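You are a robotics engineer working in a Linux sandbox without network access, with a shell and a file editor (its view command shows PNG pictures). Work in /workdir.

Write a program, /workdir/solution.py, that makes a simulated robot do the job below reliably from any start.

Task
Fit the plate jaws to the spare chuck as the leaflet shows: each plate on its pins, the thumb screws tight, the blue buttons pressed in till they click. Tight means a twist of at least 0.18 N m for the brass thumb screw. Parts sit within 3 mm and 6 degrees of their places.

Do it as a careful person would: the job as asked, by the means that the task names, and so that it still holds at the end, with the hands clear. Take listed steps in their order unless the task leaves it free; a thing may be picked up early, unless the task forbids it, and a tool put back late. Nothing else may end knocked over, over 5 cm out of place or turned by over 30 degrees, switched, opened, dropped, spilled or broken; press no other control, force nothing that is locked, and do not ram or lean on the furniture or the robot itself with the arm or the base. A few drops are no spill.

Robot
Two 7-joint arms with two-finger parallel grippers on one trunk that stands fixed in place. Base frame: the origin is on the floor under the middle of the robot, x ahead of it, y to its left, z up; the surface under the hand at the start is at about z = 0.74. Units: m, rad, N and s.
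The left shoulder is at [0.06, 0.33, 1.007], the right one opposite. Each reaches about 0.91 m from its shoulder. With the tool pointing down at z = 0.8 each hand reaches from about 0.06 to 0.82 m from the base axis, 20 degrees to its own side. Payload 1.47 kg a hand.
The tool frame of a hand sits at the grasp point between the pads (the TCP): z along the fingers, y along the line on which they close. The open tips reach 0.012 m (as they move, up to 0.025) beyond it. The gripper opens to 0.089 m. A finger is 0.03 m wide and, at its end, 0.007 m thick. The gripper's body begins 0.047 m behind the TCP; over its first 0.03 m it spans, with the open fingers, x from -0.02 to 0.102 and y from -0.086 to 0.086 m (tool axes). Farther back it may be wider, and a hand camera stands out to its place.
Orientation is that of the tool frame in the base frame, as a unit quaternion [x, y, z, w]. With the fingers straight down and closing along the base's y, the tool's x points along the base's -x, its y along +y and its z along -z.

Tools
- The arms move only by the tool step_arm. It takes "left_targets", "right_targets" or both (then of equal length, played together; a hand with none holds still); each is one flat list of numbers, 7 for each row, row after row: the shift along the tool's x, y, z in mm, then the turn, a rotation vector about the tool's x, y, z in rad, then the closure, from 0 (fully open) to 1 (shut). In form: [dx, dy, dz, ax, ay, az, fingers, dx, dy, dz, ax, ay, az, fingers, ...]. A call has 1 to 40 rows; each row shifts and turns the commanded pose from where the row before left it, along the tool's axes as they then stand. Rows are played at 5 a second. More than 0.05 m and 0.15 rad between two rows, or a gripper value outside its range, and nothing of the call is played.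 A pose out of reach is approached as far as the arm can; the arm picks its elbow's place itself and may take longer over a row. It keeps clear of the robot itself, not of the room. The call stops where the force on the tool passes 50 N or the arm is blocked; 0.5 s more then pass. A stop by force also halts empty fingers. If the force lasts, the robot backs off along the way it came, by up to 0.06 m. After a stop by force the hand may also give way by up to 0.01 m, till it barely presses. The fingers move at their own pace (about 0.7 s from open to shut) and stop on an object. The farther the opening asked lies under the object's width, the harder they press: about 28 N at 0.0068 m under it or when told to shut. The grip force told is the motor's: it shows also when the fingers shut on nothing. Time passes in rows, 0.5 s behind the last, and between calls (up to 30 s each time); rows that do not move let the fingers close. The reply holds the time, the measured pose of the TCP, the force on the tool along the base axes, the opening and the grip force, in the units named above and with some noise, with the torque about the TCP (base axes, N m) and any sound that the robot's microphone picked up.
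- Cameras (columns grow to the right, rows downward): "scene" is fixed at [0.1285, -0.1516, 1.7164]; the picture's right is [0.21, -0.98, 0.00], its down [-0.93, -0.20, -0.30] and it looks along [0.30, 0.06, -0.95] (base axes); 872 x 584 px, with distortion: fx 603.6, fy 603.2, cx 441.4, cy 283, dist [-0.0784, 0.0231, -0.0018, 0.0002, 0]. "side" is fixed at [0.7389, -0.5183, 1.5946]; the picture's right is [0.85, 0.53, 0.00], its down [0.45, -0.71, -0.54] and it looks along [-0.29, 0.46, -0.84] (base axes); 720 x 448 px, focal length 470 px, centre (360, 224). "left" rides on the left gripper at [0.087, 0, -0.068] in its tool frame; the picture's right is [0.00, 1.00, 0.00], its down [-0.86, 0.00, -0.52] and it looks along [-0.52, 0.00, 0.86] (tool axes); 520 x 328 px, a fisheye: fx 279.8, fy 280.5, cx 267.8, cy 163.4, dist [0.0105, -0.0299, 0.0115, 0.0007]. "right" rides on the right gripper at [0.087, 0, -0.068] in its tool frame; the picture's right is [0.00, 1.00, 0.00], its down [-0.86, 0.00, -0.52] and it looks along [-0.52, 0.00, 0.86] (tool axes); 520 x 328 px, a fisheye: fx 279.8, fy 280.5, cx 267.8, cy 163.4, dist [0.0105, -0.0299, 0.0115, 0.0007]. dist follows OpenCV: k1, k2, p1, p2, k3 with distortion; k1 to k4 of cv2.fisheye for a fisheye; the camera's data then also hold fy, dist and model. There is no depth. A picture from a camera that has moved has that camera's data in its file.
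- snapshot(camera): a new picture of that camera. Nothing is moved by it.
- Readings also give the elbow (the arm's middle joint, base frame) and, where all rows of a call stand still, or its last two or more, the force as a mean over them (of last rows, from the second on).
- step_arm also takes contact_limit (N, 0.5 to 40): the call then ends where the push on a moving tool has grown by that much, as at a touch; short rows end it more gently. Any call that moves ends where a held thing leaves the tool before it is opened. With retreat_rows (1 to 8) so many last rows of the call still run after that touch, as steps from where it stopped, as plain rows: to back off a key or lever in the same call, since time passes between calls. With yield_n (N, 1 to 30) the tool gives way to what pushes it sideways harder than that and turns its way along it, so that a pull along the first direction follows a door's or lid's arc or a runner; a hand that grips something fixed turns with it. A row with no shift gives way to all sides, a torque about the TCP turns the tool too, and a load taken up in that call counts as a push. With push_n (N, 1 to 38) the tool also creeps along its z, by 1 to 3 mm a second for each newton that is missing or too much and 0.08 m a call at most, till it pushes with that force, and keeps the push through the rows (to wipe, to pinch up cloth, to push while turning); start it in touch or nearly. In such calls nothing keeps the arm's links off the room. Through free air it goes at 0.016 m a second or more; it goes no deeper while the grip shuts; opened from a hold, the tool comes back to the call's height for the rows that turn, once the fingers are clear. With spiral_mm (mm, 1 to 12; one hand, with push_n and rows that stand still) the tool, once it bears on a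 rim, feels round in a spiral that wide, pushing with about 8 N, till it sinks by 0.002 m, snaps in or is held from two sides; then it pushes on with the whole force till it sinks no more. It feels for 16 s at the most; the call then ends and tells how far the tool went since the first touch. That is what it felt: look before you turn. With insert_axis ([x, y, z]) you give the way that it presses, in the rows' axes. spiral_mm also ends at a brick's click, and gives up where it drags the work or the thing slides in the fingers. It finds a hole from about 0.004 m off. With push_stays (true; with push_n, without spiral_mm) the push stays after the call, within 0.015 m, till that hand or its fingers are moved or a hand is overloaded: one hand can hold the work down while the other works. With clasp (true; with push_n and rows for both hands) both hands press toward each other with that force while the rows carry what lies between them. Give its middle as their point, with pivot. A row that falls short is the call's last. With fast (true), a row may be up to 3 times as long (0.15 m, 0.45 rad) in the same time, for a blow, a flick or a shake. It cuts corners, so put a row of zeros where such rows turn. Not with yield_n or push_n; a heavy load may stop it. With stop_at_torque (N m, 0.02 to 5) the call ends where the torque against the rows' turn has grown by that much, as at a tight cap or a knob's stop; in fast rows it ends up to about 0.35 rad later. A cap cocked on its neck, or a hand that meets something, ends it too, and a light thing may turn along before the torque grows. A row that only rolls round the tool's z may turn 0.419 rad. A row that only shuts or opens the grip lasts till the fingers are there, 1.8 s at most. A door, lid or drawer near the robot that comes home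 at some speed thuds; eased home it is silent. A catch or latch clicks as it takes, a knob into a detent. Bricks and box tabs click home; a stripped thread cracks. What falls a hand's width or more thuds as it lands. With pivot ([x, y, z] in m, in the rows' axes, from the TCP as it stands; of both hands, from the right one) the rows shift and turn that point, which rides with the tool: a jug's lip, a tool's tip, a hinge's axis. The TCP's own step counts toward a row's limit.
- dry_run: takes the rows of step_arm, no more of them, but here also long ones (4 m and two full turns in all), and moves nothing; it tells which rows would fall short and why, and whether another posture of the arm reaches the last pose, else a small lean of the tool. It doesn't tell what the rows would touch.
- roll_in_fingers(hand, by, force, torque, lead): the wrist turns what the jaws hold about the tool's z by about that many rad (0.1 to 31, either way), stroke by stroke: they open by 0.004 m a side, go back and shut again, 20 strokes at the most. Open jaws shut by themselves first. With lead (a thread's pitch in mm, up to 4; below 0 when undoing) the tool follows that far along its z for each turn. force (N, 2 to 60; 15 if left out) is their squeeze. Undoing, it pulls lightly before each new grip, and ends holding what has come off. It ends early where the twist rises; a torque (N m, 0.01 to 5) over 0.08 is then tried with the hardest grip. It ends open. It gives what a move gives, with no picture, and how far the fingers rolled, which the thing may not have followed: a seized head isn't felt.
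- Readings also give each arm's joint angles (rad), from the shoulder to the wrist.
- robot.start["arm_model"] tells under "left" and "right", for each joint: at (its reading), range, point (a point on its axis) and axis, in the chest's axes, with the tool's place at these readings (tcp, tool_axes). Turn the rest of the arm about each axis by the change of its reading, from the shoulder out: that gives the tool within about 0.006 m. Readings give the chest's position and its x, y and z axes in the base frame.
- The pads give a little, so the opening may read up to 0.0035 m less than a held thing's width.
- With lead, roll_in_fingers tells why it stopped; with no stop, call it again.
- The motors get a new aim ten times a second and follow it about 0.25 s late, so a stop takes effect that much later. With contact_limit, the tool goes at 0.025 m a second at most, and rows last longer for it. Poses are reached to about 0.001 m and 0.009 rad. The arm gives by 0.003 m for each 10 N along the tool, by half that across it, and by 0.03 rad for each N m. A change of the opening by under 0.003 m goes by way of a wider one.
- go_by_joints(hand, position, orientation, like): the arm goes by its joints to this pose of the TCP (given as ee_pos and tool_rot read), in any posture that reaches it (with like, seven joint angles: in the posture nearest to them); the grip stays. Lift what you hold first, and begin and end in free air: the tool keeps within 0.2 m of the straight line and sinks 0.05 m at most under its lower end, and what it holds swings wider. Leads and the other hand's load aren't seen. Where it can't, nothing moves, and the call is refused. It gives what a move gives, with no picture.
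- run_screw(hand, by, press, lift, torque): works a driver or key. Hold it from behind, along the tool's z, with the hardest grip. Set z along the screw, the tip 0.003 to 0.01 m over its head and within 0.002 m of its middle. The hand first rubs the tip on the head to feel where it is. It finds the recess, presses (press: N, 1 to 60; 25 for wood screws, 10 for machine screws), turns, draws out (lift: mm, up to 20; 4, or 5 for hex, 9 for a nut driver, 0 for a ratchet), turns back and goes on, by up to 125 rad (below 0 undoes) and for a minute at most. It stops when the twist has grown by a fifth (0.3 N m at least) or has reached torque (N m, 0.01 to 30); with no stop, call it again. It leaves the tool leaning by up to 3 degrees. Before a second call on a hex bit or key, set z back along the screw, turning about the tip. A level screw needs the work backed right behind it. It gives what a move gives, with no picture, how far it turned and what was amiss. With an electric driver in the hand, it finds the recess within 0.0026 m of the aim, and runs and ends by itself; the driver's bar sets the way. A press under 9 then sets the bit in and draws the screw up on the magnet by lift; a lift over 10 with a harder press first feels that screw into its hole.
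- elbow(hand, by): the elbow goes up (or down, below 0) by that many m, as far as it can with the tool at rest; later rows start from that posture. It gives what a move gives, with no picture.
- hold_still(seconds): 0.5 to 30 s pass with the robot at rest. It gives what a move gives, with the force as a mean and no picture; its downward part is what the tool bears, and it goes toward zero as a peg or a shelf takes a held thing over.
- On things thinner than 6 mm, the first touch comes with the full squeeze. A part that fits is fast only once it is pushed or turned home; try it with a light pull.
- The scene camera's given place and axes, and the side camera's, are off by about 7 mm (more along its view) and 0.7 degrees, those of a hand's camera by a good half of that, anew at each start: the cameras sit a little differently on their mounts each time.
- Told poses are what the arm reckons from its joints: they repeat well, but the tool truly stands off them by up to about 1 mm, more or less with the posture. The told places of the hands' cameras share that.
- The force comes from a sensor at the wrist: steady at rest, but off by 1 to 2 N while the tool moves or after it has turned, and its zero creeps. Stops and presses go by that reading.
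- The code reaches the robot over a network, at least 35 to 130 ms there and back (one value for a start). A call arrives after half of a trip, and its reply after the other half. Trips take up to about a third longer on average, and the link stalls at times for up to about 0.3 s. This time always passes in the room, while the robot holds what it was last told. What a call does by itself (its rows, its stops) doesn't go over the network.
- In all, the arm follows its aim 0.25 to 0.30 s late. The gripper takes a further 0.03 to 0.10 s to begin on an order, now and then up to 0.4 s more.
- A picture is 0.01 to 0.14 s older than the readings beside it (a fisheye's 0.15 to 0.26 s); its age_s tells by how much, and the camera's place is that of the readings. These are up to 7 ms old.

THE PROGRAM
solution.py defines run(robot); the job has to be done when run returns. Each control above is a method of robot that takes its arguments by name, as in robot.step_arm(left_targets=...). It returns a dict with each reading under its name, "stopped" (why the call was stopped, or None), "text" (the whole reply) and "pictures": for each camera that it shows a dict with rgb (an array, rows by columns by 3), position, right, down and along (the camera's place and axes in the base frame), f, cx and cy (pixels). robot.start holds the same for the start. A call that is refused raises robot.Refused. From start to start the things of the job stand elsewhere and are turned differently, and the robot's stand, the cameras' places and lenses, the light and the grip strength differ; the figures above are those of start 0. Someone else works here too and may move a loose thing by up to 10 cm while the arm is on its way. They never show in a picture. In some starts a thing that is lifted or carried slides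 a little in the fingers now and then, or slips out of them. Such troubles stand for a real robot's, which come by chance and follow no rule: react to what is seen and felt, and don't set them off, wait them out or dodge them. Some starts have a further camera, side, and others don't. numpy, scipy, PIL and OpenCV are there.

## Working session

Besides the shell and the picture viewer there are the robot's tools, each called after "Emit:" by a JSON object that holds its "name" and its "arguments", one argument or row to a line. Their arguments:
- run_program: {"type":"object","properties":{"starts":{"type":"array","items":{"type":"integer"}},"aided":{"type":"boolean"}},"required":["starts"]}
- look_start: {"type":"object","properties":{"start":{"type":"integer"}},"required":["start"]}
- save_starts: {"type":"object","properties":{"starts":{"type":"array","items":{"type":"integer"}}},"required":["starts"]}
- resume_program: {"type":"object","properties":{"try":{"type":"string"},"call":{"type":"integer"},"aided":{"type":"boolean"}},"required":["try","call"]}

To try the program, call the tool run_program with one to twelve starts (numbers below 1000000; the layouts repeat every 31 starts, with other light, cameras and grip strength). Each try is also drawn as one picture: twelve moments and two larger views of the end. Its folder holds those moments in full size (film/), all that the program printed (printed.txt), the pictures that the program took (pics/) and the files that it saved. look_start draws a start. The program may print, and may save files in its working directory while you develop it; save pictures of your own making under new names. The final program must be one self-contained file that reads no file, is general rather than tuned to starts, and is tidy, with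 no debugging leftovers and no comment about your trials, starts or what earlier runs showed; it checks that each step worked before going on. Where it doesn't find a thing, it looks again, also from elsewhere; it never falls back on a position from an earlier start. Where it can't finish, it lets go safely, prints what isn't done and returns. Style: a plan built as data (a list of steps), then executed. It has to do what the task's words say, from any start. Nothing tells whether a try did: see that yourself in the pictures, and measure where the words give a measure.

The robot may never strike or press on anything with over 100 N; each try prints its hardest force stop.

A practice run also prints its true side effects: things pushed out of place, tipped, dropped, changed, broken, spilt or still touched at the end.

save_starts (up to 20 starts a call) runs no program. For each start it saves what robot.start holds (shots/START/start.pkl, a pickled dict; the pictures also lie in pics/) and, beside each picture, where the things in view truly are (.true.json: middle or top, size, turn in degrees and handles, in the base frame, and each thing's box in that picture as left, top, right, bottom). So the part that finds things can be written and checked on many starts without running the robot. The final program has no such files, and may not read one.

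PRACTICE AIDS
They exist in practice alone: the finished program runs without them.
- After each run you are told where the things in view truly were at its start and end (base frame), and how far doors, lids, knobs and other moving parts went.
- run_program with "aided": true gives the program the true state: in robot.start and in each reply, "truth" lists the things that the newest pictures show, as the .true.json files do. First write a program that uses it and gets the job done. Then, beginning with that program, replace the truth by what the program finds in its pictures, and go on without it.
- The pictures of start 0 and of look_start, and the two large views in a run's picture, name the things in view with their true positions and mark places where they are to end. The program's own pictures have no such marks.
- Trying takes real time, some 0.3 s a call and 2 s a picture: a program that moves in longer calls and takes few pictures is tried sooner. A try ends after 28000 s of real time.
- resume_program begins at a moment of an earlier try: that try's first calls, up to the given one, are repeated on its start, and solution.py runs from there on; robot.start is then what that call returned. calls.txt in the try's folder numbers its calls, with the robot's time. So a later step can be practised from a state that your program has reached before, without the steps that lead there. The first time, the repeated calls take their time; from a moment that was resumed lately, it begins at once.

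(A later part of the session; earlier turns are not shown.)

```bash
cd /workdir && cat src/a_head.py src/b_view.py src/c_arm.py
```

```text
"""Fit the plate jaws to the spare chuck: four plates, four thumb screws, eight buttons.

Lengths are in metres and angles in radians. Places are given in the board frame: its origin
is on the table where the chuck first stands, x points to the leaflet, y to the plates' side, z up.
"""
from collections.abc import Callable
from contextlib import suppress
from dataclasses import dataclass, replace
from functools import cache, partial
from itertools import product, repeat

import cv2
import numpy as np
from scipy.ndimage import map_coordinates
from scipy.optimize import least_squares
from scipy.spatial import cKDTree
from scipy.spatial.transform import Rotation

MM = 0.001
DEG = np.pi / 180
UP = np.array([0.0, 0.0, 1.0])


class Trouble(Exception):
    """A step did not work out; it may be tried again."""


# ---------------------------------------------------------------- poses

def turn(vector):
    """Rotation matrix of a rotation vector."""
    return cv2.Rodrigues(np.asarray(vector, float))[0]


def turn_vector(R):
    return Rotation.from_matrix(R).as_rotvec()


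def pose(p=(0, 0, 0), R=np.eye(3)):
    T = np.eye(4)
    T[:3, :3], T[:3, 3] = R, p
    return T


def inverse(T):
    return pose(-T[:3, :3].T @ T[:3, 3], T[:3, :3].T)


def apply(T, points):
    return np.asarray(points) @ T[:3, :3].T + T[:3, 3]


def shifted(T, by):
    T = T.copy()
    T[..., :3, 3] += by
    return T


def unit(v):
    return v / (np.linalg.norm(v, axis=-1, keepdims=True) + 1e-12)


def wrap(angle):
    return (angle + np.pi) % (2 * np.pi) - np.pi


def angle_between(a, b):
    return float(np.arccos(np.clip(np.dot(a, b), -1, 1)))


def ramp(value, zero, one):
    return np.clip((value - zero) / (one - zero), 0, 1)


def circle(count):
    angles = np.linspace(0, 2 * np.pi, count, endpoint=False)
    return np.c_[np.cos(angles), np.sin(angles)]


def across(axis):
    """Two unit vectors square to an axis and to each other."""
    first = unit(np.cross(axis, np.eye(3)[np.abs(axis).argmin(axis=-1)]))
    return np.stack([first, np.cross(axis, first)], axis=-2)


def hand_turn(yaw, tilt=0.0):
    """Fingers down with the camera towards yaw; a tilt above zero raises the camera."""
    c, s = np.cos(tilt), np.sin(tilt)
    return turn(yaw * UP) @ np.array([[c, 0, s], [0, -1, 0], [s, 0, -c]])


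def hand_yaw(R):
    return np.arctan2(R[..., 0, 1], -R[..., 1, 1])


def upright(T):
    return pose(T[:3, 3], hand_turn(hand_yaw(T)))


def is_steep(T):
    return -T[2, 2] < np.cos(35 * DEG)


# ---------------------------------------------------------------- the kit's dimensions

TABLE_HEIGHT = 0.74
BOARD_TOP = 12 * MM
JAW_TOP = 71.8 * MM
JAW_RADIUS = 54 * MM
PIN_HEIGHT = 7 * MM
PLATE_THICKNESS = 10 * MM
PLATE_WIDTH = 55 * MM
PLATE_TOP = JAW_TOP + PLATE_THICKNESS

# Holes as x, y, z, radius.
BUTTON_RACK = np.array([[x, y, 24.6, 3.65] for x, y in product((-99.6, -47.6, 4.4), (-239.1, -187.1, -135.1))
                        if (x, y) != (4.4, -239.1)]) * MM
SCREW_RACK = np.array([[x, y, 33.9, 3.65] for x, y in product((60.4, 118.4), (-220, -150))]) * MM
JAW_HOLES = np.array([[JAW_RADIUS * c, JAW_RADIUS * s, JAW_TOP, 3.25 * MM]
                      for c, s in ((1, 0), (0, 1), (-1, 0), (0, -1))])
RACK_HOLES = np.vstack([BUTTON_RACK, SCREW_RACK])
KIT_HOLES = np.vstack([RACK_HOLES, JAW_HOLES])
JAWS = {"right": -90 * DEG, "left": 90 * DEG, "far": 0.0, "near": 180 * DEG}

# A plate's frame: origin on its top face at the screw hole, x towards its round edge.
PLATE_HOLES = np.array([[0, 0, 0, 3.08], [0, -13, 0, 2.88], [0, 13, 0, 2.88],
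                        [21, -36, 0, 3.08], [21, 36, 0, 3.08]]) * MM
PLATE_MIDDLE = 13.5 * MM
PLATE_GROOVES = (71.5 * MM, 90.5 * MM)
PLATE_OUTLINE = np.array([*([95 * np.cos(a) - 54, 95 * np.sin(a), 0] for a in np.linspace(-43.6, 43.6, 19) * DEG),
                          *np.linspace([14.8, 65.5, 0], [-14, 38, 0], 5, endpoint=False)[1:],
                          *np.linspace([-14, 38, 0], [-14, -38, 0], 10, endpoint=False),
                          *np.linspace([-14, -38, 0], [14.8, -65.5, 0], 5, endpoint=False)]) * MM
PLATE_BODY = np.vstack([PLATE_OUTLINE, PLATE_OUTLINE - PLATE_THICKNESS * UP])
# The poses in which a plate can lie on a pair of wooden rests; the first are the easiest to take it from.
PLATE_RESTS = np.array([pose(np.array([x, y, 30]) * MM, turn((yaw + askew) * DEG * UP)) @ pose([-PLATE_MIDDLE, 0, 0])
                        for askew, x, y, yaw in product((0, 35, -35), (86, -62), (238, 145), (-90, 90))])

# The board, its lip, its racks and its rests as x from, x to, y from, y to, top.
BLOCKS = np.array([[-138.5, 169, -280, 280, 12], [161, 169, -280, 280, 34],
                   [-123, 27.5, -262.5, -112, 24.6], [39.5, 141, -245.5, -125, 33.9],
                   *([x - 5, x + 5, y - 20.5, y + 20.5, 20] for x, y in product((-92, -32, 56, 116), (145, 238)))]) * MM
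JAW_OUTLINE = np.array([[x, y, 0] for x, y in product((-54, 12), (-19, 19))]) * MM
CHUCK_RADIUS, CHUCK_TOP = 52 * MM, 62 * MM
TABLE_EDGE = -183 * MM
LEAFLET_HEIGHT, LEAFLET_WIDTH, LEAFLET_LEAN = 265 * MM, 425 * MM, 0.58


@dataclass(frozen=True)
class Kind:
    """A screw or a button: its head comes first, then the thinner sections down to its tip.

    A section is (from, to, radius at from, radius at to), along the axis from the head's middle.
    Its knurls and rounded corners make the head look smaller than it is; looks is that section.
    """
    name: str
    count: int
    sections: tuple
    looks: tuple

    @property
    def radius(self):
        return self.sections[0][2]

    @property
    def shoulder(self):
        return self.sections[-1][0]

    @property
    def tip(self):
        return self.sections[-1][1]


def in_mm(*lengths):
    return tuple(length * MM for length in lengths)


SCREW = Kind("thumb screw", 4, (in_mm(-6, 6, 13, 13), in_mm(6, 11, 6.5, 6.5), in_mm(11, 28, 2.75, 2.75)),
             in_mm(-5.8, 5.8, 12.5, 12.5))
BUTTON = Kind("button", 8, (in_mm(-9, 9, 10, 8.75), in_mm(9, 17, 2.7, 2.7)), in_mm(-8.7, 8.6, 10, 8.65))


@dataclass(eq=False)
class Part:
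    """A screw or button: the middle of its head, and its axis from there to its tip."""
    kind: Kind
    centre: np.ndarray
    axis: np.ndarray

    def at(self, along):
        return self.centre + along * self.axis

    def moved(self, T):
        return Part(self.kind, apply(T, self.centre), T[:3, :3] @ self.axis)

    def slices(self, count=3):
        """Rings of points on the surface: for each section, so many rings."""
        ring = circle(16) @ across(self.axis)
        return np.array([[self.at(t) + r * ring for t, r in zip(np.linspace(t0, t1, count), np.linspace(r0, r1, count))]
                         for t0, t1, r0, r1 in self.kind.sections])

    @property
    def lean(self):
        return angle_between(self.axis, -UP)

    def is_like(self, other, within=3 * MM):
        return np.linalg.norm(other.centre - self.centre) < within and angle_between(other.axis, self.axis) < 14 * DEG


@dataclass(frozen=True)
class Socket:
    """A hole of the plate on a jaw: the first takes a screw, the last two take buttons."""
    jaw: str
    index: int

    @property
    def kind(self):
        return BUTTON if self.index else SCREW


def seat_of(chuck, jaw):
    """Pose of a plate that sits on this jaw."""
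    R = turn(JAWS[jaw] * UP)
    return chuck @ pose(R @ [JAW_RADIUS, 0, PLATE_TOP], R)


def holes_of(T, holes=PLATE_HOLES):
    return np.c_[apply(T, holes[:, :3]), holes[:, 3]]


def standing(kind, hole, depth):
    """A part that stands with its tip this deep in a hole."""
    return Part(kind, hole[:3] + (kind.tip - depth) * UP, -UP)


# ---------------------------------------------------------------- the hand's dimensions

FULL_GAP = 88.8 * MM
PAD_HALF_WIDTH = 15 * MM
# A finger's outline: distance behind its tip, half its width, its thickness out from the pad's face.
FINGER = np.array([[0, 15.4, 7], [8, 15.4, 7], [14, 16, 13], [34, 16, 13], [42, 20, 20], [57, 20, 35], [80, 20, 50]]) * MM


def tip_reach(gap):
    """How far the finger tips reach beyond the TCP at this opening."""
    return np.sqrt((55 * MM) ** 2 - (gap / 2 - 8.9 * MM) ** 2) - 30.4 * MM


def finger_rings(gap):
    """The corners of the cross sections of the finger on the tool's +y side."""
    return np.array([[[x, gap / 2 + y, tip_reach(gap) - back] for x, y in ((-w, 0), (w, 0), (w, out), (-w, out))]
                     for back, w, out in FINGER])


# ---------------------------------------------------------------- pictures

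class View:
    """A picture of a hand's fisheye camera, with the poses of the camera and of the tool."""

    def __init__(self, picture, camera, tool):
        self.rgb = np.asarray(picture["rgb"])
        self.gray = self.rgb.astype(np.float32).mean(axis=2)
        self.focal = np.array([picture["f"], picture["fy"]])
        self.centre = np.array([picture["cx"], picture["cy"]])
        self.dist = np.asarray(picture["dist"], float)
        self.camera, self.tool = camera, tool
        self.gap, self.wood = FULL_GAP, np.zeros(2)
        self.cache = {}

    @property
    def eye(self):
        return self.camera[:3, 3]

    def spread(self, angle):
        t, k = np.minimum(angle * angle, 2.5), self.dist
        return 1 + t * (k[0] + t * (k[1] + t * (k[2] + t * k[3])))

    def project(self, points, camera=None):
        camera = self.camera if camera is None else camera
        q = (np.asarray(points) - camera[:3, 3]) @ camera[:3, :3]
        r = np.hypot(q[..., 0], q[..., 1]) + 1e-12
        angle = np.arctan2(r, q[..., 2])
        return q[..., :2] * (angle * self.spread(angle) / r)[..., None] * self.focal + self.centre

    def ray(self, pixels):
        xy = (np.asarray(pixels, float) - self.centre) / self.focal
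        r = np.hypot(xy[..., 0], xy[..., 1]) + 1e-12
        angle = r
        for _ in range(6):
            angle = r / self.spread(angle)
        q = np.concatenate([xy * (np.sin(angle) / r)[..., None], np.cos(angle)[..., None]], axis=-1)
        return q @ self.camera[:3, :3].T

    def hit(self, pixels, height):
        """Where the pixels' rays meet the level plane at this height."""
        ray = self.ray(pixels)
        return self.eye + ray * ((height - self.eye[2]) / np.minimum(ray[..., 2], -1e-3))[..., None]

    def inside(self, pixels, border=3):
        rows, columns = self.gray.shape
        return np.all((pixels > border) & (pixels < [columns - 1 - border, rows - 1 - border]), axis=-1)

    def shift(self, by):
        self.camera, self.tool = shifted(self.camera, by), shifted(self.tool, by)

    def hues(self):
        """How much yellower and how much redder than the kit's wood each pixel is."""
        if "hues" not in self.cache:
            log = np.log(cv2.GaussianBlur(self.rgb.astype(np.float32), (0, 0), 0.6) + 6)
            self.cache["hues"] = np.stack([log[..., 1] - log[..., 2], log[..., 0] - log[..., 1]], axis=-1)
        return np.moveaxis(self.cache["hues"] - self.wood.astype(np.float32), -1, 0)

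    def tint(self, kind):
        """From 0 to 1: how much each pixel has the colour of this kind of part."""
        if kind not in self.cache:
            yellow, red = self.hues()
            if kind is SCREW:
                self.cache[kind] = ramp(yellow, 0.12, 0.42) * ramp(red - 0.2 * yellow, 0.35, 0.2)
            else:
                self.cache[kind] = ramp(yellow, -0.5, -0.85) * ramp(np.abs(red - 0.7 * yellow), 0.55, 0.35)
        return self.cache[kind]

    def votes(self, kind, places):
        """From 0 to 1: how much each place shows a lone patch of this kind's colour and size."""
        pixels = self.project(places)
        size = kind.radius * self.focal[0] / np.linalg.norm(places - self.eye, axis=1)
        sums = cv2.integral(self.tint(kind))

        def box(half):
            ends = [np.clip(np.round(pixels + 0.5 + sign * half[:, None]), 0, self.gray.shape[::-1]).astype(int)
                    for sign in (-1, 1)]
            (x0, y0), (x1, y1) = ends[0].T, ends[1].T
            return np.array([sums[y1, x1] + sums[y0, x0] - sums[y0, x1] - sums[y1, x0], (x1 - x0) * (y1 - y0) + 1e-3])

        inner, outer = box(0.75 * size), box(1.8 * size) - box(1.2 * size)
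        return np.clip(inner[0] / inner[1] - 1.5 * outer[0] / (outer[1] + 1), 0, 1) * self.inside(pixels)

    def fingers(self):
        """Mask of the pixels that the hand's own fingers cover."""
        if "fingers" not in self.cache:
            mask = np.zeros(self.gray.shape, np.uint8)
            for side in (-1, 1):
                rings = finger_rings(self.gap) * [1, side, 1]
                for pair in zip(rings, rings[1:]):
                    pixels = self.project(apply(self.tool, np.vstack(pair)))
                    cv2.fillConvexPoly(mask, cv2.convexHull(np.round(pixels).astype(np.int32)), 1)
            self.cache["fingers"] = cv2.dilate(mask, np.ones((5, 5), np.uint8)).astype(np.float32)
        return self.cache["fingers"]

    def dots(self):
        """Pixels of small dark round spots."""
        if "dots" not in self.cache:
            gray = cv2.GaussianBlur(self.gray, (0, 0), 0.6)
            ground = cv2.morphologyEx(gray, cv2.MORPH_CLOSE, cv2.getStructuringElement(cv2.MORPH_ELLIPSE, (23, 23)))
            depth = (ground - gray) / (ground + 8)
            found = []
            for level in (0.5, 0.3):
                _, _, stats, centres = cv2.connectedComponentsWithStats((depth > level).astype(np.uint8))
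                for (_, _, w, h, area), centre in zip(stats[1:], centres[1:]):
                    if (4 <= area <= 400 and max(w, h) <= 2.6 * min(w, h) and area >= 0.55 * w * h
                            and all(np.hypot(*(centre - other)) > 3 for other in found)):
                        found.append(centre)
            self.cache["dots"] = np.array(found).reshape(-1, 2)
        return self.cache["dots"]

    def rim(self, centre, radius, R=np.eye(3), reach=1.6 * MM):
        """Pixel of the middle of a hole's rim near this place, or None if no clean rim shows."""
        ring = circle(24)
        terms = np.c_[ring, np.ones(len(ring))]
        radii = radius + np.linspace(-reach, reach, 33)
        for _ in range(3):
            pixels = self.project(centre + (ring @ R[:, :2].T)[:, None] * radii[:, None])
            if not self.inside(pixels, 1).all():
                return None
            gray = sample(self.gray, pixels)
            slope = cv2.GaussianBlur(np.gradient(gray, axis=1), (0, 0), 1.5, sigmaY=0.01)
            near = np.abs(np.arange(len(radii)) - slope.argmax(axis=1)[:, None]) < 9
            weight = np.clip(slope - 0.5 * slope.max(axis=1, keepdims=True), 0, None) * near
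            edge = (weight * radii).sum(axis=1) / (weight.sum(axis=1) + 1e-9)
            trust = np.ones(len(ring))
            for _ in range(4):
                fit = np.linalg.lstsq(terms * trust[:, None], edge * trust, rcond=None)[0]
                miss = terms @ fit - edge
                trust = 1 / np.sqrt(1 + (miss / (0.15 * MM)) ** 2)
< truncated lines 385-411 >
...   break
        return np.array(kept, int), np.array(pixels).reshape(-1, 2)


def sample(image, pixels):
    return map_coordinates(image, [pixels[..., 1], pixels[..., 0]], order=1, mode="nearest")


def nudge(x):
    """The small pose change given by a shift in mm and a rotation vector in mrad."""
    return pose(x[:3] * MM, turn(x[3:6] * 0.001))


def level_nudge(x):
    return pose([x[0] * MM, x[1] * MM, 0], turn(x[2] * 0.01 * UP))


def find_pattern(view, holes, turned, moved):
    """Match holes to a picture's dots: how many agree, and the level shift and turn that make them agree."""
    best = (0, None)
    if len(view.dots()) < 4:
        return best
    levels, level = np.unique(holes[:, 2], return_inverse=True)
    seen = np.array([view.hit(view.dots(), z)[:, :2] for z in levels])[level]
    for yaw in sorted(np.arange(-turned, turned + 1, 2) * DEG, key=abs):
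        votes = seen - (holes[:, :3] @ turn(yaw * UP).T)[:, None, :2]
        tries = votes.reshape(-1, 2)
        tries = tries[np.abs(tries).max(axis=1) < moved]
        misses = np.transpose([cKDTree(own).query(tries)[0] for own in votes])
        scores = np.clip(1.3 - misses / (8 * MM), 0, 1).sum(axis=1)
        if len(tries) and scores.max() > best[0] + 0.05:
            best = (scores.max(), pose([*tries[scores.argmax()], 0], turn(yaw * UP)))
    return best


def wood_hues(view):
    """The hues at places of the board that show in a picture."""
    places = np.array([[x, y, BOARD_TOP] for x, y in product(np.arange(-0.12, 0.15, 0.01), np.arange(-0.25, 0.11, 0.01))
                       if np.hypot(x, y) > 0.09])
    pixels = view.project(places)
    pixels = pixels[view.inside(pixels) & (sample(view.fingers(), pixels) == 0) & (sample(view.gray, pixels) < 200)]
    return np.array([sample(hue, pixels) for hue in view.hues()])


# ---------------------------------------------------------------- the arms

SHOULDER_BERTH, FOREARM_RADIUS = 0.21, 0.085


class Chain:
    """The kinematics of one arm, in the base frame."""

    def __init__(self, start, side):
        model, chest = start["arm_model"][side], np.array(start["chest position"])
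        self.at, self.limits = np.array(model["at"]), np.array(model["range"])
        self.points, self.axes = np.array(model["point"]) + chest, unit(np.array(model["axis"]))
        self.tool = pose(model["tcp"] + chest, Rotation.from_matrix(np.transpose(model["tool_axes"])).as_matrix())
        self.sense = self.axes[0, 2]

    def forward(self, q):
        T, points, axes = np.eye(4), [], []
        for point, axis, angle in zip(self.points, self.axes, q - self.at):
            points.append(apply(T, point))
            axes.append(T[:3, :3] @ axis)
            R = turn(axis * angle)
            T = T @ pose(point - R @ point, R)
        return T @ self.tool, np.array(points), np.array(axes)

    def bearing(self, p):
        return np.arctan2(p[1] - self.points[0, 1], p[0] - self.points[0, 0])

    def posture(self, T):
        """Joint angles for this pose with the elbow up, or None if they come near a limit."""
        bearing = self.bearing(T[:3, 3])
        q = np.array([self.sense * bearing, 0.2, 0, 1.9, 0, 1.1, self.sense * wrap(bearing - hand_yaw(T[:3, :3]))])
        free = [0, 1, 3, 4, 5, 6]
        for _ in range(18):
            now, points, axes = self.forward(q)
            miss = np.r_[T[:3, 3] - now[:3, 3], 0.3 * cv2.Rodrigues(T[:3, :3] @ now[:3, :3].T)[0][:, 0]]
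            if np.linalg.norm(miss) < 0.5 * MM:
                easy = 0.65 < q[3] < 2.95 and abs(q[4]) < 1.7 and 0.25 < q[5] < 2.6 and abs(q[6]) < 2.7
                return q if easy and abs(q[1]) < 1.8 else None
            J = np.vstack([np.cross(axes, now[:3, 3] - points).T, 0.3 * axes.T])[:, free]
            step = np.linalg.solve(J.T @ J + 1e-4 * np.eye(6), J.T @ miss)
            q[free] += step * min(1, 0.4 / np.abs(step).max())
        return None


class Arm:
    """One arm with its hand and camera; takes and gives poses in the board frame."""

    def __init__(self, robot, side):
        self.robot, self.side = robot, side
        self.chain = Chain(robot.start, side)
        self.board = pose([0.5, 0, TABLE_HEIGHT])
        self.closure = 0.0
        self.reply = robot.start
        self.aim = self.measured()
        picture = robot.start["pictures"][side]
        self.told_mount = inverse(self.chain.tool) @ pose(picture["position"], camera_axes(picture))
        self.mount = self.told_mount
        self.wood = np.zeros(2)
        self.postures, self.failed = {}, []
        # How many buttons this hand has been heard to click in, less those that popped out again.
        self.clicks = 0

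    def reading(self, name):
        return np.array(self.reply[f"{self.side}_{name}"])

    def measured(self):
        return pose(self.reading("ee_pos"), Rotation.from_quat(self.reading("tool_rot")).as_matrix())

    @property
    def pose(self):
        return inverse(self.board) @ self.measured()

    @property
    def gap(self):
        return float(self.reading("finger_gap"))

    @property
    def force(self):
        return self.board[:3, :3].T @ self.reading("ft_force")

    def heard(self, sound):
        return str(self.reply.get("heard", "")).count(sound)

    def bearing(self, p):
        """The direction from the shoulder to a place."""
        return self.chain.bearing(apply(self.board, p)) - np.arctan2(self.board[1, 0], self.board[0, 0])

    def posture(self, T):
        """The joint angles for about this pose, or None."""
        T = self.board @ T
        key = tuple(np.round(T[:3] / [0.04, 0.04, 0.04, 20 * MM]).ravel())
        if key not in self.postures:
            self.postures[key] = self.chain.posture(T)
        return self.postures[key]

    def reaches(self, T):
        return self.posture(T) is not None

    def eased(self, T, nearest=-1.0):
        """The pose through which the hand comes to this one: not steep, not stretched, and with x no less than nearest."""
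        out = (T[:3, 3] - apply(inverse(self.board), self.chain.points[0])) * [1, 1, 0]
        eased = shifted(upright(T) if is_steep(T) else T, -unit(out) * max(np.linalg.norm(out) - 0.62, 0))
        eased[0, 3] = max(eased[0, 3], nearest)
        return eased if self.reaches(eased) else T

    def can_work_at(self, T, terrain):
        """Whether the hand can come down to this pose, with the wrist and the forearm clear of the terrain."""
        twist = wrap(hand_yaw(T) - self.bearing(T[:3, 3]))
        if abs(twist) > 2.7 or not (self.reaches(T) and self.reaches(shifted(T, 70 * MM * UP))):
            return False
        q = self.posture(T)
        forearm = np.linspace(*self.chain.forward(q)[1][3:5], 6)
        # With its roll near a quarter turn the forearm sags, as the arm chooses its elbow's place.
        sagged = apply(inverse(self.board), forearm) - np.interp(abs(q[4]), (0.5, 1.5), in_mm(10, 50)) * UP
        ball = unit(np.array([[0, 0, -1], *np.c_[circle(8), -np.ones(8)], *np.c_[circle(8), np.zeros(8)]])) * FOREARM_RADIUS
        return (np.linalg.norm(forearm - self.chain.points[0] * [1, -1, 1], axis=1).min() > SHOULDER_BERTH
                and terrain.room(sagged[:, None] + ball).min() > 5 * MM)

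    def distrust(self, poses):
        """For each pose, how many poses like it have failed."""
        return sum((np.linalg.norm(poses[..., :3, 3] - T[:3, 3], axis=-1) < 25 * MM)
                   & (np.sum(poses[..., :3, :3] * T[:3, :3], axis=(-1, -2)) > 1 + 2 * np.cos(18 * DEG)) for T in self.failed)

    def take(self, reply, kept=False):
        """Note a reply. Unless the aim is known to be kept, the tool's pose is the new aim."""
        self.reply = reply
        self.clicks += self.heard("snap") - self.heard("pop")
        if reply["stopped"] or not kept:
            self.aim = self.measured()
        return reply

    def play(self, steps=(), rest=1, **options):
        """Send one row for each step: a base frame pose for the tool, or a closure for the fingers."""
        steps = list(steps) + [None] * rest
        for first in range(0, len(steps), 40):
            aim, closure, rows = self.aim, self.closure, []
            for step in steps[first:first + 40]:
                last, aim = aim, step if np.ndim(step) else aim
                closure = step if np.isscalar(step) else closure
                change = inverse(last) @ aim
                rows += [*change[:3, 3] / MM, *turn_vector(change[:3, :3]), closure]
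            reply = self.robot.step_arm(**{f"{self.side}_targets": [float(x) for x in rows]}, **options)
            self.aim, self.closure = aim, closure
            if self.take(reply, kept="push_n" not in options)["stopped"]:
                break
        return self.reply

    def way(self, start, goal, stride):
        """Poses along a straight line; the hand turns the way round that its last joint allows."""
        ends = []
        for T in (start, goal):
            bearing, yaw = self.chain.bearing(T[:3, 3]), hand_yaw(T[:3, :3])
            ends.append((bearing - wrap(bearing - yaw), turn(-yaw * UP) @ T[:3, :3]))
        (yaw0, lean0), (yaw1, lean1) = ends
        lean, shift = turn_vector(lean0.T @ lean1), goal[:3, 3] - start[:3, 3]
        count = max(np.linalg.norm(shift) / stride, np.hypot(yaw1 - yaw0, np.linalg.norm(lean)) / 0.13, 1)
        return [pose(start[:3, 3] + s * shift, turn((yaw0 + s * (yaw1 - yaw0)) * UP) @ lean0 @ turn(s * lean))
                for s in np.linspace(0, 1, int(np.ceil(count - 0.02)) + 1)[1:]]

    def aims(self, goals, stride):
        aims = [self.aim]
        for goal in goals:
            if not np.allclose(aims[-1], self.board @ goal):
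                aims += self.way(aims[-1], self.board @ goal, stride)
        return aims[1:]

    def move(self, *goals, stride=40 * MM, **options):
        return self.play(self.aims(goals, stride), **options)

    def glide(self, goals, stride):
        """Move through free air; gives whether the tool arrived. What it misses its aim by corrects the later moves."""
        if self.move(*goals, stride=stride)["stopped"]:
            raise Trouble(f"the {self.side} arm was {self.reply['stopped']}")
        off = inverse(self.aim) @ self.measured()
        miss = max(np.linalg.norm(off[:3, 3]) / MM, np.linalg.norm(turn_vector(off[:3, :3])) / (0.6 * DEG))
        share = 1.0 if miss > 1.4 else 0.5
        self.aim = self.aim @ pose(share * off[:3, 3], turn(share * turn_vector(off[:3, :3])))
        return miss < 5

    def fly(self, *goals, stride=40 * MM):
        if not (self.glide(goals, stride) or self.glide(goals[-1:], stride)):
            self.failed.append(goals[-1])
            raise Trouble(f"the {self.side} arm falls short of a pose")

    def feel(self, goal, force, stride=5 * MM):
        """Move slowly until the tool is there or meets this force; gives how far it still is from there."""
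        sinking = goal[2, 3] < self.pose[2, 3]
        if "left the tool" in (self.move(goal, stride=stride, contact_limit=force)["stopped"] or ""):
            raise Trouble("the thing has slipped out of the fingers")
        if sinking and "leant" in self.reply["text"]:
            self.failed.append(goal)
            raise Trouble(f"the {self.side} forearm touches something")
        return np.linalg.norm(self.pose[:3, 3] - goal[:3, 3])

    def swing(self, goal):
        """Go to a pose in free air by the joints, which also puts the elbow back up."""
        T = self.board @ goal
        q = self.chain.posture(T)
        if q is None:
            raise Trouble(f"the {self.side} arm cannot reach a pose")
        self.take(self.robot.go_by_joints(hand=self.side, position=T[:3, 3].tolist(), like=q.tolist(),
                                          orientation=Rotation.from_matrix(T[:3, :3]).as_quat().tolist()))

    @property
    def stray(self):
        """How far the upper arm has turned away from the posture with the elbow up."""
        return abs(self.reading("joint angles")[2])

    def raise_elbow(self):
        if self.stray > 0.35:
            with suppress(self.robot.Refused):
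                self.take(self.robot.elbow(hand=self.side, by=0.15))

    def set_gap(self, gap, now=True):
        self.closure = closure_for(gap)
        if now:
            self.play()

    def view_of(self, picture):
        axes = camera_axes(picture) @ self.told_mount[:3, :3].T
        tool = inverse(self.board) @ pose(self.reading("ee_pos"), axes)
        view = View(picture, tool @ self.mount, tool)
        view.gap, view.wood = self.gap, self.wood
        return view

    def look(self):
        return self.view_of(self.robot.snapshot(camera=self.side)["pictures"][self.side])

    def looking_at(self, target, yaw, tilt, distance):
        """Tool pose that puts the target in the middle of the picture."""
        R = hand_turn(yaw, tilt)
        return pose(target - R @ apply(self.told_mount, [0, 0, distance]), R)

    def calibrate(self, views):
        """Fit the camera's seat on the hand and the board's pose to the holes in several views."""
        for view in views:
            score, found = find_pattern(view, KIT_HOLES, turned=2, moved=40 * MM)
            if score >= 5:
                view.camera = inverse(found) @ view.camera
        for within, least in ((7 * MM, 2), (4 * MM, 2), (3 * MM, 3), (1.5 * MM, 3)):
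            matches = [view.match(KIT_HOLES, within) for view in views]
            if sum(len(kept) >= 4 for kept, _ in matches) < least:
                raise Trouble(f"the {self.side} camera shows too few holes")

            def tools(x):
                return [shifted(inverse(nudge(x[6:12])) @ view.tool, own * MM)
                        for view, own in zip(views, x[12:].reshape(-1, 3))]

            def misses(x):
                mount = self.mount @ nudge(x[:6])
                return np.concatenate([(view.project(KIT_HOLES[kept, :3], tool @ mount) - pixels).ravel()
                                       for view, tool, (kept, pixels) in zip(views, tools(x), matches)]
                                      + [x[:6] * 0.01, x[9:11] * 0.2, x[12:] * 0.4,
                                         [0.5 * (x[8] + (self.board[2, 3] - TABLE_HEIGHT) / MM)]])

            x = least_squares(misses, np.zeros(12 + 3 * len(views)), loss="soft_l1", f_scale=0.3).x
            self.mount, self.board = self.mount @ nudge(x[:6]), self.board @ nudge(x[6:12])
            for view, tool in zip(views, tools(x)):
                view.tool, view.camera = inverse(nudge(x[6:12])) @ view.tool, tool @ self.mount
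        self.wood = np.median(np.hstack([wood_hues(view) for view in views]), axis=1) + self.wood
        for view in views:
            view.tool, view.wood = view.camera @ inverse(self.mount), self.wood


def closure_for(gap):
    return float(np.clip(1 - gap / FULL_GAP, 0, 1))


def camera_axes(picture):
    return Rotation.from_matrix(np.transpose([picture["right"], picture["down"], picture["along"]])).as_matrix()
```

```bash
cd /workdir && cat src/d_terrain.py src/g_grips.py
```

```text
# ---------------------------------------------------------------- what stands on the table

class Terrain:
    """The height of whatever stands on the table, on a grid of 1 mm; all counts as solid down to the table."""
    CORNER, SHAPE = (-0.36, -0.62), (900, 1240)
    MARGINS = in_mm(1, 2, 3, 5, 8)

    def __init__(self, heights=None):
        self.heights = np.zeros(self.SHAPE, np.float32) if heights is None else heights.copy()
        self.holes = RACK_HOLES
        self.grown = None

    @classmethod
    def cells(cls, points):
        return np.stack([np.clip((points[..., k] - cls.CORNER[k]) / MM + 0.5, 0, cls.SHAPE[k] - 1).astype(np.int32)
                         for k in (0, 1)], axis=-1)

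    def height(self, points):
        cells = self.cells(points)
        return self.heights[cells[..., 0], cells[..., 1]]

    def add(self, points, top=None):
        """Stand a solid on the table: the hull of these points, as high as the highest."""
        cells = self.cells(points)
        (x0, y0), (x1, y1) = cells.min(axis=0), cells.max(axis=0) + 1
        mask = np.zeros((x1 - x0, y1 - y0), np.uint8)
        cv2.fillConvexPoly(mask, cv2.convexHull((cells - [x0, y0])[:, ::-1].astype(np.int32)), 1)
        area = self.heights[x0:x1, y0:y1]
        np.maximum(area, mask * (points[:, 2].max() if top is None else top), out=area)
        self.grown = None

    def lift(self, heights):
        np.maximum(self.heights, heights, out=self.heights, casting="unsafe")
        self.grown = None

    def add_part(self, part):
        for rings in part.slices():
            for pair in zip(rings, rings[1:]):
                self.add(np.vstack(pair))

    def add_plate(self, plate, berth=0.0):
        outline = apply(plate, PLATE_OUTLINE)
        for strip in np.array_split(outline[np.argsort(outline[:, 2])], 1 + int(np.ptp(outline[:, 2]) / (4 * MM))):
            higher = outline[outline[:, 2] >= strip[0, 2]]
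            self.add((higher[:, None, :2] + circle(8) * berth).reshape(-1, 2), strip[-1, 2])

    def add_chuck(self, chuck, jaws=JAWS):
        self.add(chuck[:2, 3] + circle(32) * CHUCK_RADIUS, CHUCK_TOP)
        for seat in (seat_of(chuck, jaw) for jaw in jaws):
            self.add(apply(seat, JAW_OUTLINE), JAW_TOP)
            for pin in holes_of(seat)[1:3]:
                self.add(pin[:2] + circle(8) * pin[3], JAW_TOP + PIN_HEIGHT)

    def overhangs(self, points):
        """Whether a jaw or a plate on it would stop these low points on their way straight up."""
        return points[:, 2].min() < CHUCK_TOP - 10 * MM and self.height(points[:, None, :2] + circle(8) * 3 * MM).max() > 70 * MM

    def room(self, points):
        """The widest margin that each point keeps sideways, and a part of it upwards; 0 if none."""
        if self.grown is None:
            discs = [cv2.getStructuringElement(cv2.MORPH_ELLIPSE, (2 * round(margin / MM) + 1,) * 2) for margin in self.MARGINS]
            self.grown = [cv2.dilate(self.heights, disc).ravel() + np.float32(0.4 * (margin + MM))
                          for disc, margin in zip(discs, self.MARGINS)]
        cells = self.cells(points)
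        cells, z = cells[..., 0] * self.SHAPE[1] + cells[..., 1], points[..., 2]
        room = np.full(z.shape, self.MARGINS[-1])
        near = z <= self.grown[-1][cells]
        cells, z = cells[near], z[near]
        room[near] = np.r_[0, self.MARGINS][sum(z > grown[cells] for grown in self.grown)]
        return room

    def clearance(self, poses, points):
        """For each pose of the hand, the widest margin that all these points of it keep."""
        poses, points = poses.astype(np.float32), np.c_[points, np.ones(len(points))].astype(np.float32)
        return np.concatenate([self.room(np.moveaxis(some[:, :3] @ points.T, 1, 2)).min(axis=1)
                               for some in np.array_split(poses, 1 + len(poses) * len(points) // 50000)])


def bare_board():
    """The board with its racks; beyond the table's near edge a slope keeps the hands off the robot's stand."""
    terrain = Terrain()
    terrain.lift(0.8 * (TABLE_EDGE - 20 * MM - Terrain.CORNER[0] - np.arange(Terrain.SHAPE[0]) * MM)[:, None])
    for x0, x1, y0, y1, top in BLOCKS:
        terrain.add(np.array([[x, y, top] for x, y in product((x0, x1), (y0, y1))]))
    return terrain


def add_cloths(terrain, views):
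    """Add the cores of large coloured things round the board, as far up as all views agree on them."""
    step, masks = 3, []
    xs, ys = (corner + np.arange(0, size, step) * MM for corner, size in zip(Terrain.CORNER, Terrain.SHAPE))
    grid = np.stack(np.meshgrid(xs, ys, indexing="ij"), axis=-1)
    beside = (terrain.height(grid) == 0) & (grid[..., 0] > TABLE_EDGE) & (np.abs(grid[..., 1]) > 0.27)
    for view in views:
        yellow, red = view.hues()
        masks.append(((np.abs(red + 0.12) > 0.3) | (yellow < -0.6)).astype(np.float32))
    for z in np.arange(4, 41, 6) * MM:
        points, seen, plain = np.c_[grid[beside], np.full(beside.sum(), z)], 0, 0
        for view, mask in zip(views, masks):
            pixels = view.project(points)
            shown = view.inside(pixels) & (sample(view.fingers(), pixels) == 0)
            shown &= np.linalg.norm(points[:, :2] - view.eye[:2], axis=1) < view.eye[2]
            seen, plain = seen + shown, plain + shown * (1 - sample(mask, pixels))
        solid = np.zeros(beside.shape, np.uint8)
        solid[beside] = (seen > 0) & (plain < 0.5 + 0.1 * seen)
        solid = cv2.erode(solid, cv2.getStructuringElement(cv2.MORPH_ELLIPSE, (9, 9)))
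        for outline in cv2.findContours(solid, cv2.RETR_EXTERNAL, cv2.CHAIN_APPROX_SIMPLE)[0]:
            corners = grid[outline[:, 0, 1], outline[:, 0, 0]]
            terrain.add((corners[:, None] + circle(8) * 6 * MM).reshape(-1, 2), max(z, 20 * MM) + 2 * MM)


def add_leaflet(terrain, views):
    """Add the leaning leaflet: it lies in the plane where the views of its coloured drawings meet."""
    eyes, rays, labels = [], [], []
    for index, view in enumerate(views):
        for label, kind in enumerate((SCREW, BUTTON)):
            _, _, stats, centres = cv2.connectedComponentsWithStats((view.tint(kind) > 0.35).astype(np.uint8))
            own = view.ray(centres[1:][(stats[1:, 4] >= 6) & (stats[1:, 4] < 250)])
            eyes += [view.eye] * len(own)
            rays += list(own)
            labels += [(index, label)] * len(own)
    eyes, rays, labels = np.array(eyes), np.array(rays), np.array(labels)

    def meetings(foot, slope, within):
        normal = np.array([1, -slope, -LEAFLET_LEAN])
        points = eyes + rays * ((foot - eyes @ normal) / np.maximum(rays @ normal, 0.05))[:, None]
        kept = np.flatnonzero((points[:, 2] > 40 * MM) & (points[:, 2] < LEAFLET_HEIGHT) & (rays @ normal > 0.05))
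        pairs = kept[cKDTree(np.c_[points[kept], labels[kept, 1]]).query_pairs(within, output_type="ndarray")]
        pairs = pairs[labels[pairs[:, 0], 0] != labels[pairs[:, 1], 0]]
        return points, pairs

    def score(plane):
        points, pairs = meetings(*plane, 4 * MM)
        return np.sum(1 - np.linalg.norm(points[pairs[:, 0]] - points[pairs[:, 1]], axis=1) / (4 * MM))

    best = max(product(np.arange(0.17, 0.36, 0.005), np.arange(-0.3, 0.31, 0.03)), key=score)
    best = max(product(best[0] + np.arange(-4, 5) * MM, best[1] + np.arange(-3, 4) * 0.01), key=score)
    (foot, slope), ends = (BLOCKS[0, 1] + 20 * MM, 0), (-1, 1)
    if score(best) > 40:
        (foot, slope), (points, pairs) = best, meetings(*best, 2.5 * MM)
        drawings = points[np.unique(pairs)]
        first = np.quantile(drawings[:, 1] + slope * (drawings[:, 0] - foot), 0.02) - 29 * MM
        ends = (first, first + LEAFLET_WIDTH)
    x, y = np.indices(Terrain.SHAPE) * MM + np.reshape(Terrain.CORNER, (2, 1, 1))
    along = y + slope * (x - foot)
    terrain.lift(np.clip((x - foot - slope * y + 3 * MM) / LEAFLET_LEAN, 0, LEAFLET_HEIGHT)
                 * ((along > ends[0]) & (along < ends[1])))


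# ---------------------------------------------------------------- choosing how to hold a part

BENDS = np.arange(-170, 181, 10) * DEG
OFFSETS = np.array([[x, 0, -depth] for x, depth in
                    product(range(-16, 17, 2), (-9.5, -7.7, -5.5, -3.5, -1.5, 0.5, 2, 3.5, 5.5))]) * MM
STEEPEST = 70 * DEG
FINGER_PLAY = 9 * MM


def skin(rings, step):
    """Points on the sides of a body, given the corners of its cross sections."""
    def between(a, b):
        return np.linspace(a, b, int(np.linalg.norm(b - a, axis=-1).max() / step) + 2)

    return np.vstack([between(ring[k - 1], ring[k]) for pair in zip(rings, rings[1:])
                      for ring in between(*pair) for k in range(len(ring))])


def box_rings(*sections):
    """Cross sections along the tool's z, each given as z, x from, x to and half its width in mm."""
    return np.array([[[x0, -y, z], [x1, -y, z], [x1, y, z], [x0, y, z]] for z, x0, x1, y in sections]) * MM


HAND_BODY = np.vstack([skin(rings, 9 * MM) for rings in (
    box_rings((-43, 0, 0, 54), (-43, -24, 24, 54), (-75, -28, 28, 54), (-100, -39, 39, 48), (-215, -46, 46, 46)),
    box_rings((-80, -35, -35, 20), (-80, -60, -35, 20), (-122, -60, -35, 20)),
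    box_rings((-62, 90, 94, 30), (-73, 25, 100, 30), (-86, 25, 106, 30), (-125, 25, 80, 30)))])


@cache
def hand_points(narrow, wide):
    """A few points on the finger tips, and points on the whole hand, as the fingers move between two openings."""
    rings = finger_rings(narrow)
    rings[:, 2:] = finger_rings(wide)[:, 2:]
    face = rings[0].copy()
    face[2:] = rings[0, 1::-1]
    tips, fingers = skin([face, rings[0]], 4 * MM), np.vstack([skin(rings[:4], 4 * MM), skin(rings[3:], 7 * MM)])
    tips, fingers = (np.unique(np.vstack([points, points * [1, -1, 1]]).round(6), axis=0) for points in (tips, fingers))
    return tips[::3], np.vstack([tips, fingers, HAND_BODY])


def way_out(poses):
    """The steepest way out from round a part: square to the line on which the fingers close."""
    closing = poses[..., :3, 1]
    return unit(UP - closing * closing[..., 2:])


def room_score(margins):
    return np.where(margins > 0, np.interp(margins, Terrain.MARGINS, (-6, -3, -1.5, -0.5, 0)), -np.inf)


@dataclass(eq=False)
class Holds:
    """Ways to pinch a part, in the tool's frame: its axis by bend; its centre and a score by bend and offset."""
    width: float
    axes: np.ndarray
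    centres: np.ndarray
    firmness: np.ndarray

    @classmethod
    def pinching(cls, kind, width, axes, along, contacts, doubt=0):
        """The holds at a place along the axis; contacts are the points round it that the pads could touch."""
        reach = tip_reach(width)
        middles = OFFSETS + reach * UP
        touched = middles[:, None] + contacts[:, None]
        inside = np.minimum(PAD_HALF_WIDTH - np.abs(touched[..., 0]), reach - touched[..., 2])
        surfaces = np.array([Part(kind, -along * axis, axis).slices().reshape(-1, 3) for axis in axes])
        too_wide = np.where(np.abs(surfaces[..., 1]) > width / 2 + 0.5 * MM, surfaces[..., 2], np.inf).min(axis=1)
        usable = (inside.max(axis=-1) > 2.5 * MM) & (too_wide[:, None] + OFFSETS[:, 2] > MM)
        firmness = np.where(usable, 8 * np.sqrt(ramp(inside, 0, 4 * MM).mean(axis=-1)) - 8 - doubt, -np.inf)
        return cls(width, axes, middles - along * axes[:, None], firmness)

    def poses(self, part):
        """The poses of the hand, by bend, offset and roll about the part's axis."""
        def frames(sides, axes):
            sides, axes = np.broadcast_arrays(sides, axes)
            return np.stack([np.cross(sides, axes), sides, axes], axis=-1)

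        level = unit(np.cross(UP, part.axis) + [0, 1e-6, 0])
        rolled = frames(circle(24) @ [level, np.cross(part.axis, level)], part.axis)
        turns = rolled @ np.swapaxes(frames(across(self.axes)[:, 0], self.axes), 1, 2)[:, None, None]
        poses = np.tile(np.eye(4), (*self.firmness.shape, len(rolled), 1, 1))
        poses[..., :3, :3] = turns
        poses[..., :3, 3] = part.centre - (turns @ self.centres[:, :, None, :, None])[..., 0]
        return poses


@cache
def holds_for(kind):
    """A part is held across its head; in tight places also across its shank or by the faces of its head."""
    (t0, t1, radius, _), (s0, s1, thin, _) = kind.sections[0], kind.sections[-1]
    bent, line = np.c_[np.sin(BENDS), 0 * BENDS, np.cos(BENDS)], np.linspace(-0.45, 0.45, 9)[:, None]
    ring = np.insert(circle(12), 1, 0, axis=1) * 0.85 * radius
    return (Holds.pinching(kind, 2 * radius, bent, 0, bent[:, None] * line * (t1 - t0)),
            Holds.pinching(kind, 2 * thin, bent, (s0 + s1) / 2, bent[:, None] * line * (s1 - s0), 2),
            Holds.pinching(kind, t1 - t0, np.array([[0, 1.0, 0], [0, -1.0, 0]]), 0, np.array([ring, ring]), 1))


class Grips:
    """The scored poses of one hand round a part. The costly checks are made only for those that would be chosen."""

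    def __init__(self, arm, terrain, part, holds):
        self.arm, self.terrain, self.poses = arm, terrain, holds.poses(part)
        tips, self.body = hand_points(holds.width, holds.width + FINGER_PLAY)
        tilts, rolls = np.arccos(np.clip(-self.poses[..., 2, 2], -1, 1)), np.abs(self.poses[..., 2, 1])
        twists = wrap(hand_yaw(self.poses) - arm.bearing(part.centre))
        self.ease = -(tilts / (60 * DEG)) ** 2 - (tilts / (55 * DEG)) ** 6 - 3 * rolls - 0.02 * twists ** 2
        self.ease -= 4 * arm.distrust(self.poses)
        self.scores = np.full(tilts.shape, -np.inf)
        some = (tilts < STEEPEST) & (rolls < 0.75) & (self.poses[..., 2, 0] > -0.66) & np.isfinite(holds.firmness)[..., None]
        self.scores[some] = self.ease[some] + room_score(terrain.clearance(self.poses[some], tips))
        self.checked = set()

    def check(self, bend, offset):
        """Check the best roll for this hold; gives its pose if that had been done before."""
        roll = self.scores[bend, offset].argmax()
        if (bend, roll) in self.checked:
            return self.poses[bend, offset, roll]
        self.checked.add((bend, roll))
        some = np.flatnonzero(np.isfinite(self.scores[bend, :, roll]))
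        poses = self.poses[bend, some, roll]
        margins = self.terrain.clearance(poses, self.body)
        for back in in_mm(8, 20, 40) if abs(poses[0, 2, 1]) > 0.02 else ():
            margins = np.minimum(margins, self.terrain.clearance(shifted(poses, back * way_out(poses)), self.body))
        if margins.any() and not self.arm.can_work_at(poses[margins.argmax()], self.terrain):
            margins = 0 * margins
        self.scores[bend, some, roll] = self.ease[bend, some, roll] + room_score(margins)
        return None


def best_hold(values, least, *ends):
    """The hold that scores best with its grips at each end: the score and the poses, or None under the least score."""
    while True:
        totals = values + sum(grips.scores.max(axis=2) for grips in ends)
        best = np.unravel_index(totals.argmax(), totals.shape)
        if totals[best] <= least:
            return None
        poses = [grips.check(*best) for grips in ends]
        if all(T is not None for T in poses):
            return totals[best], *poses


def set_down(kind, place, axis):
    """A part with this axis just over a flat place."""
    return Part(kind, place + (MM - Part(kind, np.zeros(3), axis).slices()[..., 2].min()) * UP, axis)


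@dataclass
class Move:
    risk: float
    arm: Arm
    part: Part
    grip: np.ndarray
    put: np.ndarray
    width: float
    target: Part
    rest: Part


class Router:
    """Finds the least risky way for a part to a hole. On the way it may be set down at stops, to be gripped anew."""
    LEAST, EASY, MOST = 3.0, 8.5, 70.0
    # At the racks' edges, where a steep hand has room: x, y and the direction of the part's tip.
    FLAT_PLACES = ((89, -232, 90), (-21, -249, 90), (-73, -249, 90), (-110, -161, 0), (-110, -213, 0), (89, -138, -90))

    def __init__(self, arms, terrain, goal):
        self.arms, self.terrain, self.goal, self.known = arms, terrain, goal, {}
        kind = goal.kind

        def crowding(place, reach):
            around = place[:2] + np.vstack([circle(32) * r for r in np.arange(0, reach, 3 * MM)])
            return np.mean(terrain.height(around) > place[2] + MM)

        holes = SCREW_RACK if kind is SCREW else RACK_HOLES
        holes = sorted((hole for hole in holes if not crowding(hole, 18 * MM)), key=lambda hole: crowding(hole, 70 * MM))
        stands, beds, tops = [standing(kind, hole, 0.6 * (kind.tip - kind.shoulder)) for hole in holes], [], []
        for x, y, heading in self.FLAT_PLACES:
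            place = np.array([x * MM, y * MM, (SCREW_RACK if x > 30 else BUTTON_RACK)[0, 2]])
            tip = turn(heading * DEG * UP)[:, 0]
            if not crowding(place + 8 * MM * tip, 24 * MM):
                bed, top = set_down(kind, place, tip), set_down(kind, place + 5 * MM * tip, UP)
                beds.append((bed, bed, set_down(kind, place - 3 * MM * tip, unit(tip + 0.47 * UP))))
                tops.append((top, top))
        # A stop is the pose in which the part comes to rest, then the poses in which it may be let go.
        self.stops = [(stand, stand) for stand in stands], beds, tops

    def remembered(self, make, *key):
            self.known[key] = make(*key)

    def move(self, part, target, most):
        """The best single move under this risk; the head's sides and the first arm are preferred."""
        best, bend = None, 21 * DEG if target is self.goal else np.pi
        for holds, arm in product(holds_for(part.kind)[:1 if target.lean < 45 * DEG else None], self.arms):
            values = np.where(holds.axes[:, 2:] >= np.cos(bend), holds.firmness, -np.inf) - self.LEAST
            ends = [self.remembered(Grips, arm, self.terrain, part, holds)] if values.max() > -most else []
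            if ends and best_hold(values, -most, *ends):
                found = best_hold(values, -most, *ends, self.remembered(Grips, arm, self.terrain, target, holds))
                if found:
                    best, most = Move(-found[0], arm, part, *found[1:], holds.width, target, target), -found[0] - 2.5
        return best

    def route(self, part, levels=3, direct=True):
        """The first move of the best way by so many levels of stops, with the risk of the whole way; or None."""
        best = self.move(part, self.goal, self.MOST) if direct else None
        for level, stops in enumerate(self.stops[:levels]):
            tried = 0
            for rest, *targets in stops:
                if tried == 2 or (best and best.risk < (2 * level + 2) * self.LEAST + 1):
                    break
                onward = self.remembered(self.route, rest, level, level == 0)
                for target in targets[:1 if part.lean < 120 * DEG else 2] if onward else ():
                    move = self.move(part, target, (best.risk - 1 if best else self.MOST) - onward.risk)
                    if move:
                        best = replace(move, risk=move.risk + onward.risk, rest=rest)
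                tried += bool(onward and best)
        return best


# ---------------------------------------------------------------- choosing how to hold a plate

def plate_grip(offset, tilt, side):
    """The tool's pose in a plate's frame: the fingers across it, with their lowest corners just over its underside."""
    reach = tip_reach(PLATE_WIDTH) * np.cos(tilt) + PAD_HALF_WIDTH * np.sin(tilt)
    return pose([PLATE_MIDDLE, offset, reach + 2 * MM - PLATE_THICKNESS], hand_turn(side * 90 * DEG, tilt))


PLATE_OPENING = PLATE_WIDTH + FINGER_PLAY
PLATE_GRIPS = np.array([plate_grip(offset, tilt * DEG, side)
                        for tilt, offset, side in product((0, 20, 40), in_mm(0, 10, -10, 20, -20), (1, -1))])
# The plain grips are good for setting a plate on its pins; the others only get it out of tight places.
PLAIN_GRIPS = PLATE_GRIPS[:6]


def awkwardness(grips):
    return np.abs(grips[..., 1, 3]) / (7 * MM) + 5 * grips[..., 2, 0]


def plate_load(grip):
    return apply(inverse(grip), PLATE_BODY)


def middle_of(plate):
    return apply(plate, [PLATE_MIDDLE, 0, 0])


def free_rest(arm, plate, grip, terrain):
    """A rest, other than where the plate lies, on which this hand has room to lay it; or None."""
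    body = np.vstack([plate_load(grip), hand_points(PLATE_WIDTH, PLATE_OPENING)[1]])
    roomy = PLATE_RESTS[terrain.clearance(shifted(PLATE_RESTS @ grip, 4 * MM * UP), body) > 2 * MM]
    return next((rest for rest in roomy if np.linalg.norm(middle_of(rest) - middle_of(plate)) > 30 * MM
                 and arm.can_work_at(rest @ grip, terrain)), None)


def slides(plate, arms, terrain, floor):
    """Level shifts of a plate that run into nothing on the floor, the best first; each with whether a grip fits after it."""
    middle = middle_of(plate)
    flat = pose([*middle[:2], BOARD_TOP + PLATE_THICKNESS], turn(np.arctan2(plate[1, 0], plate[0, 0]) * UP))
    grips = flat @ pose([-PLATE_MIDDLE, 0, 2 * MM]) @ PLATE_GRIPS
    unease = 0.3 * awkwardness(PLATE_GRIPS) + 20 * np.array([not any(arm.reaches(T) for arm in arms) for T in grips])
    hands = np.array([apply(T, hand_points(PLATE_WIDTH, PLATE_OPENING)[1][::2]) for T in grips])
    rim = apply(plate, PLATE_OUTLINE - (PLATE_THICKNESS - 2.5 * MM) * UP)
    rim += 2 * MM * unit(middle - rim) * [1, 1, 0]
    rim, found = rim[rim[:, 2] > floor.height(rim)], []
    for heading in np.c_[circle(24), np.zeros(24)]:
        for length in range(4, 101, 4):
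            shift = heading * length * MM
            if np.any(rim[:, 2] < floor.height(rim + shift)) or floor.height(middle + shift - [20 * MM, 0, 0]) < 5 * MM:
                break
            if length % 8 == 4 and length > 4:
                rooms = terrain.room(hands + shift)
                costs = np.sqrt(np.sum(rooms < 5 * MM, axis=1)) + 10 * np.any(rooms < 2 * MM, axis=1) + unease
                found.append((costs.min() + length / 80, shift, costs.min() < 10))
    return [slide[1:] for slide in sorted(found, key=lambda slide: slide[0])]
```

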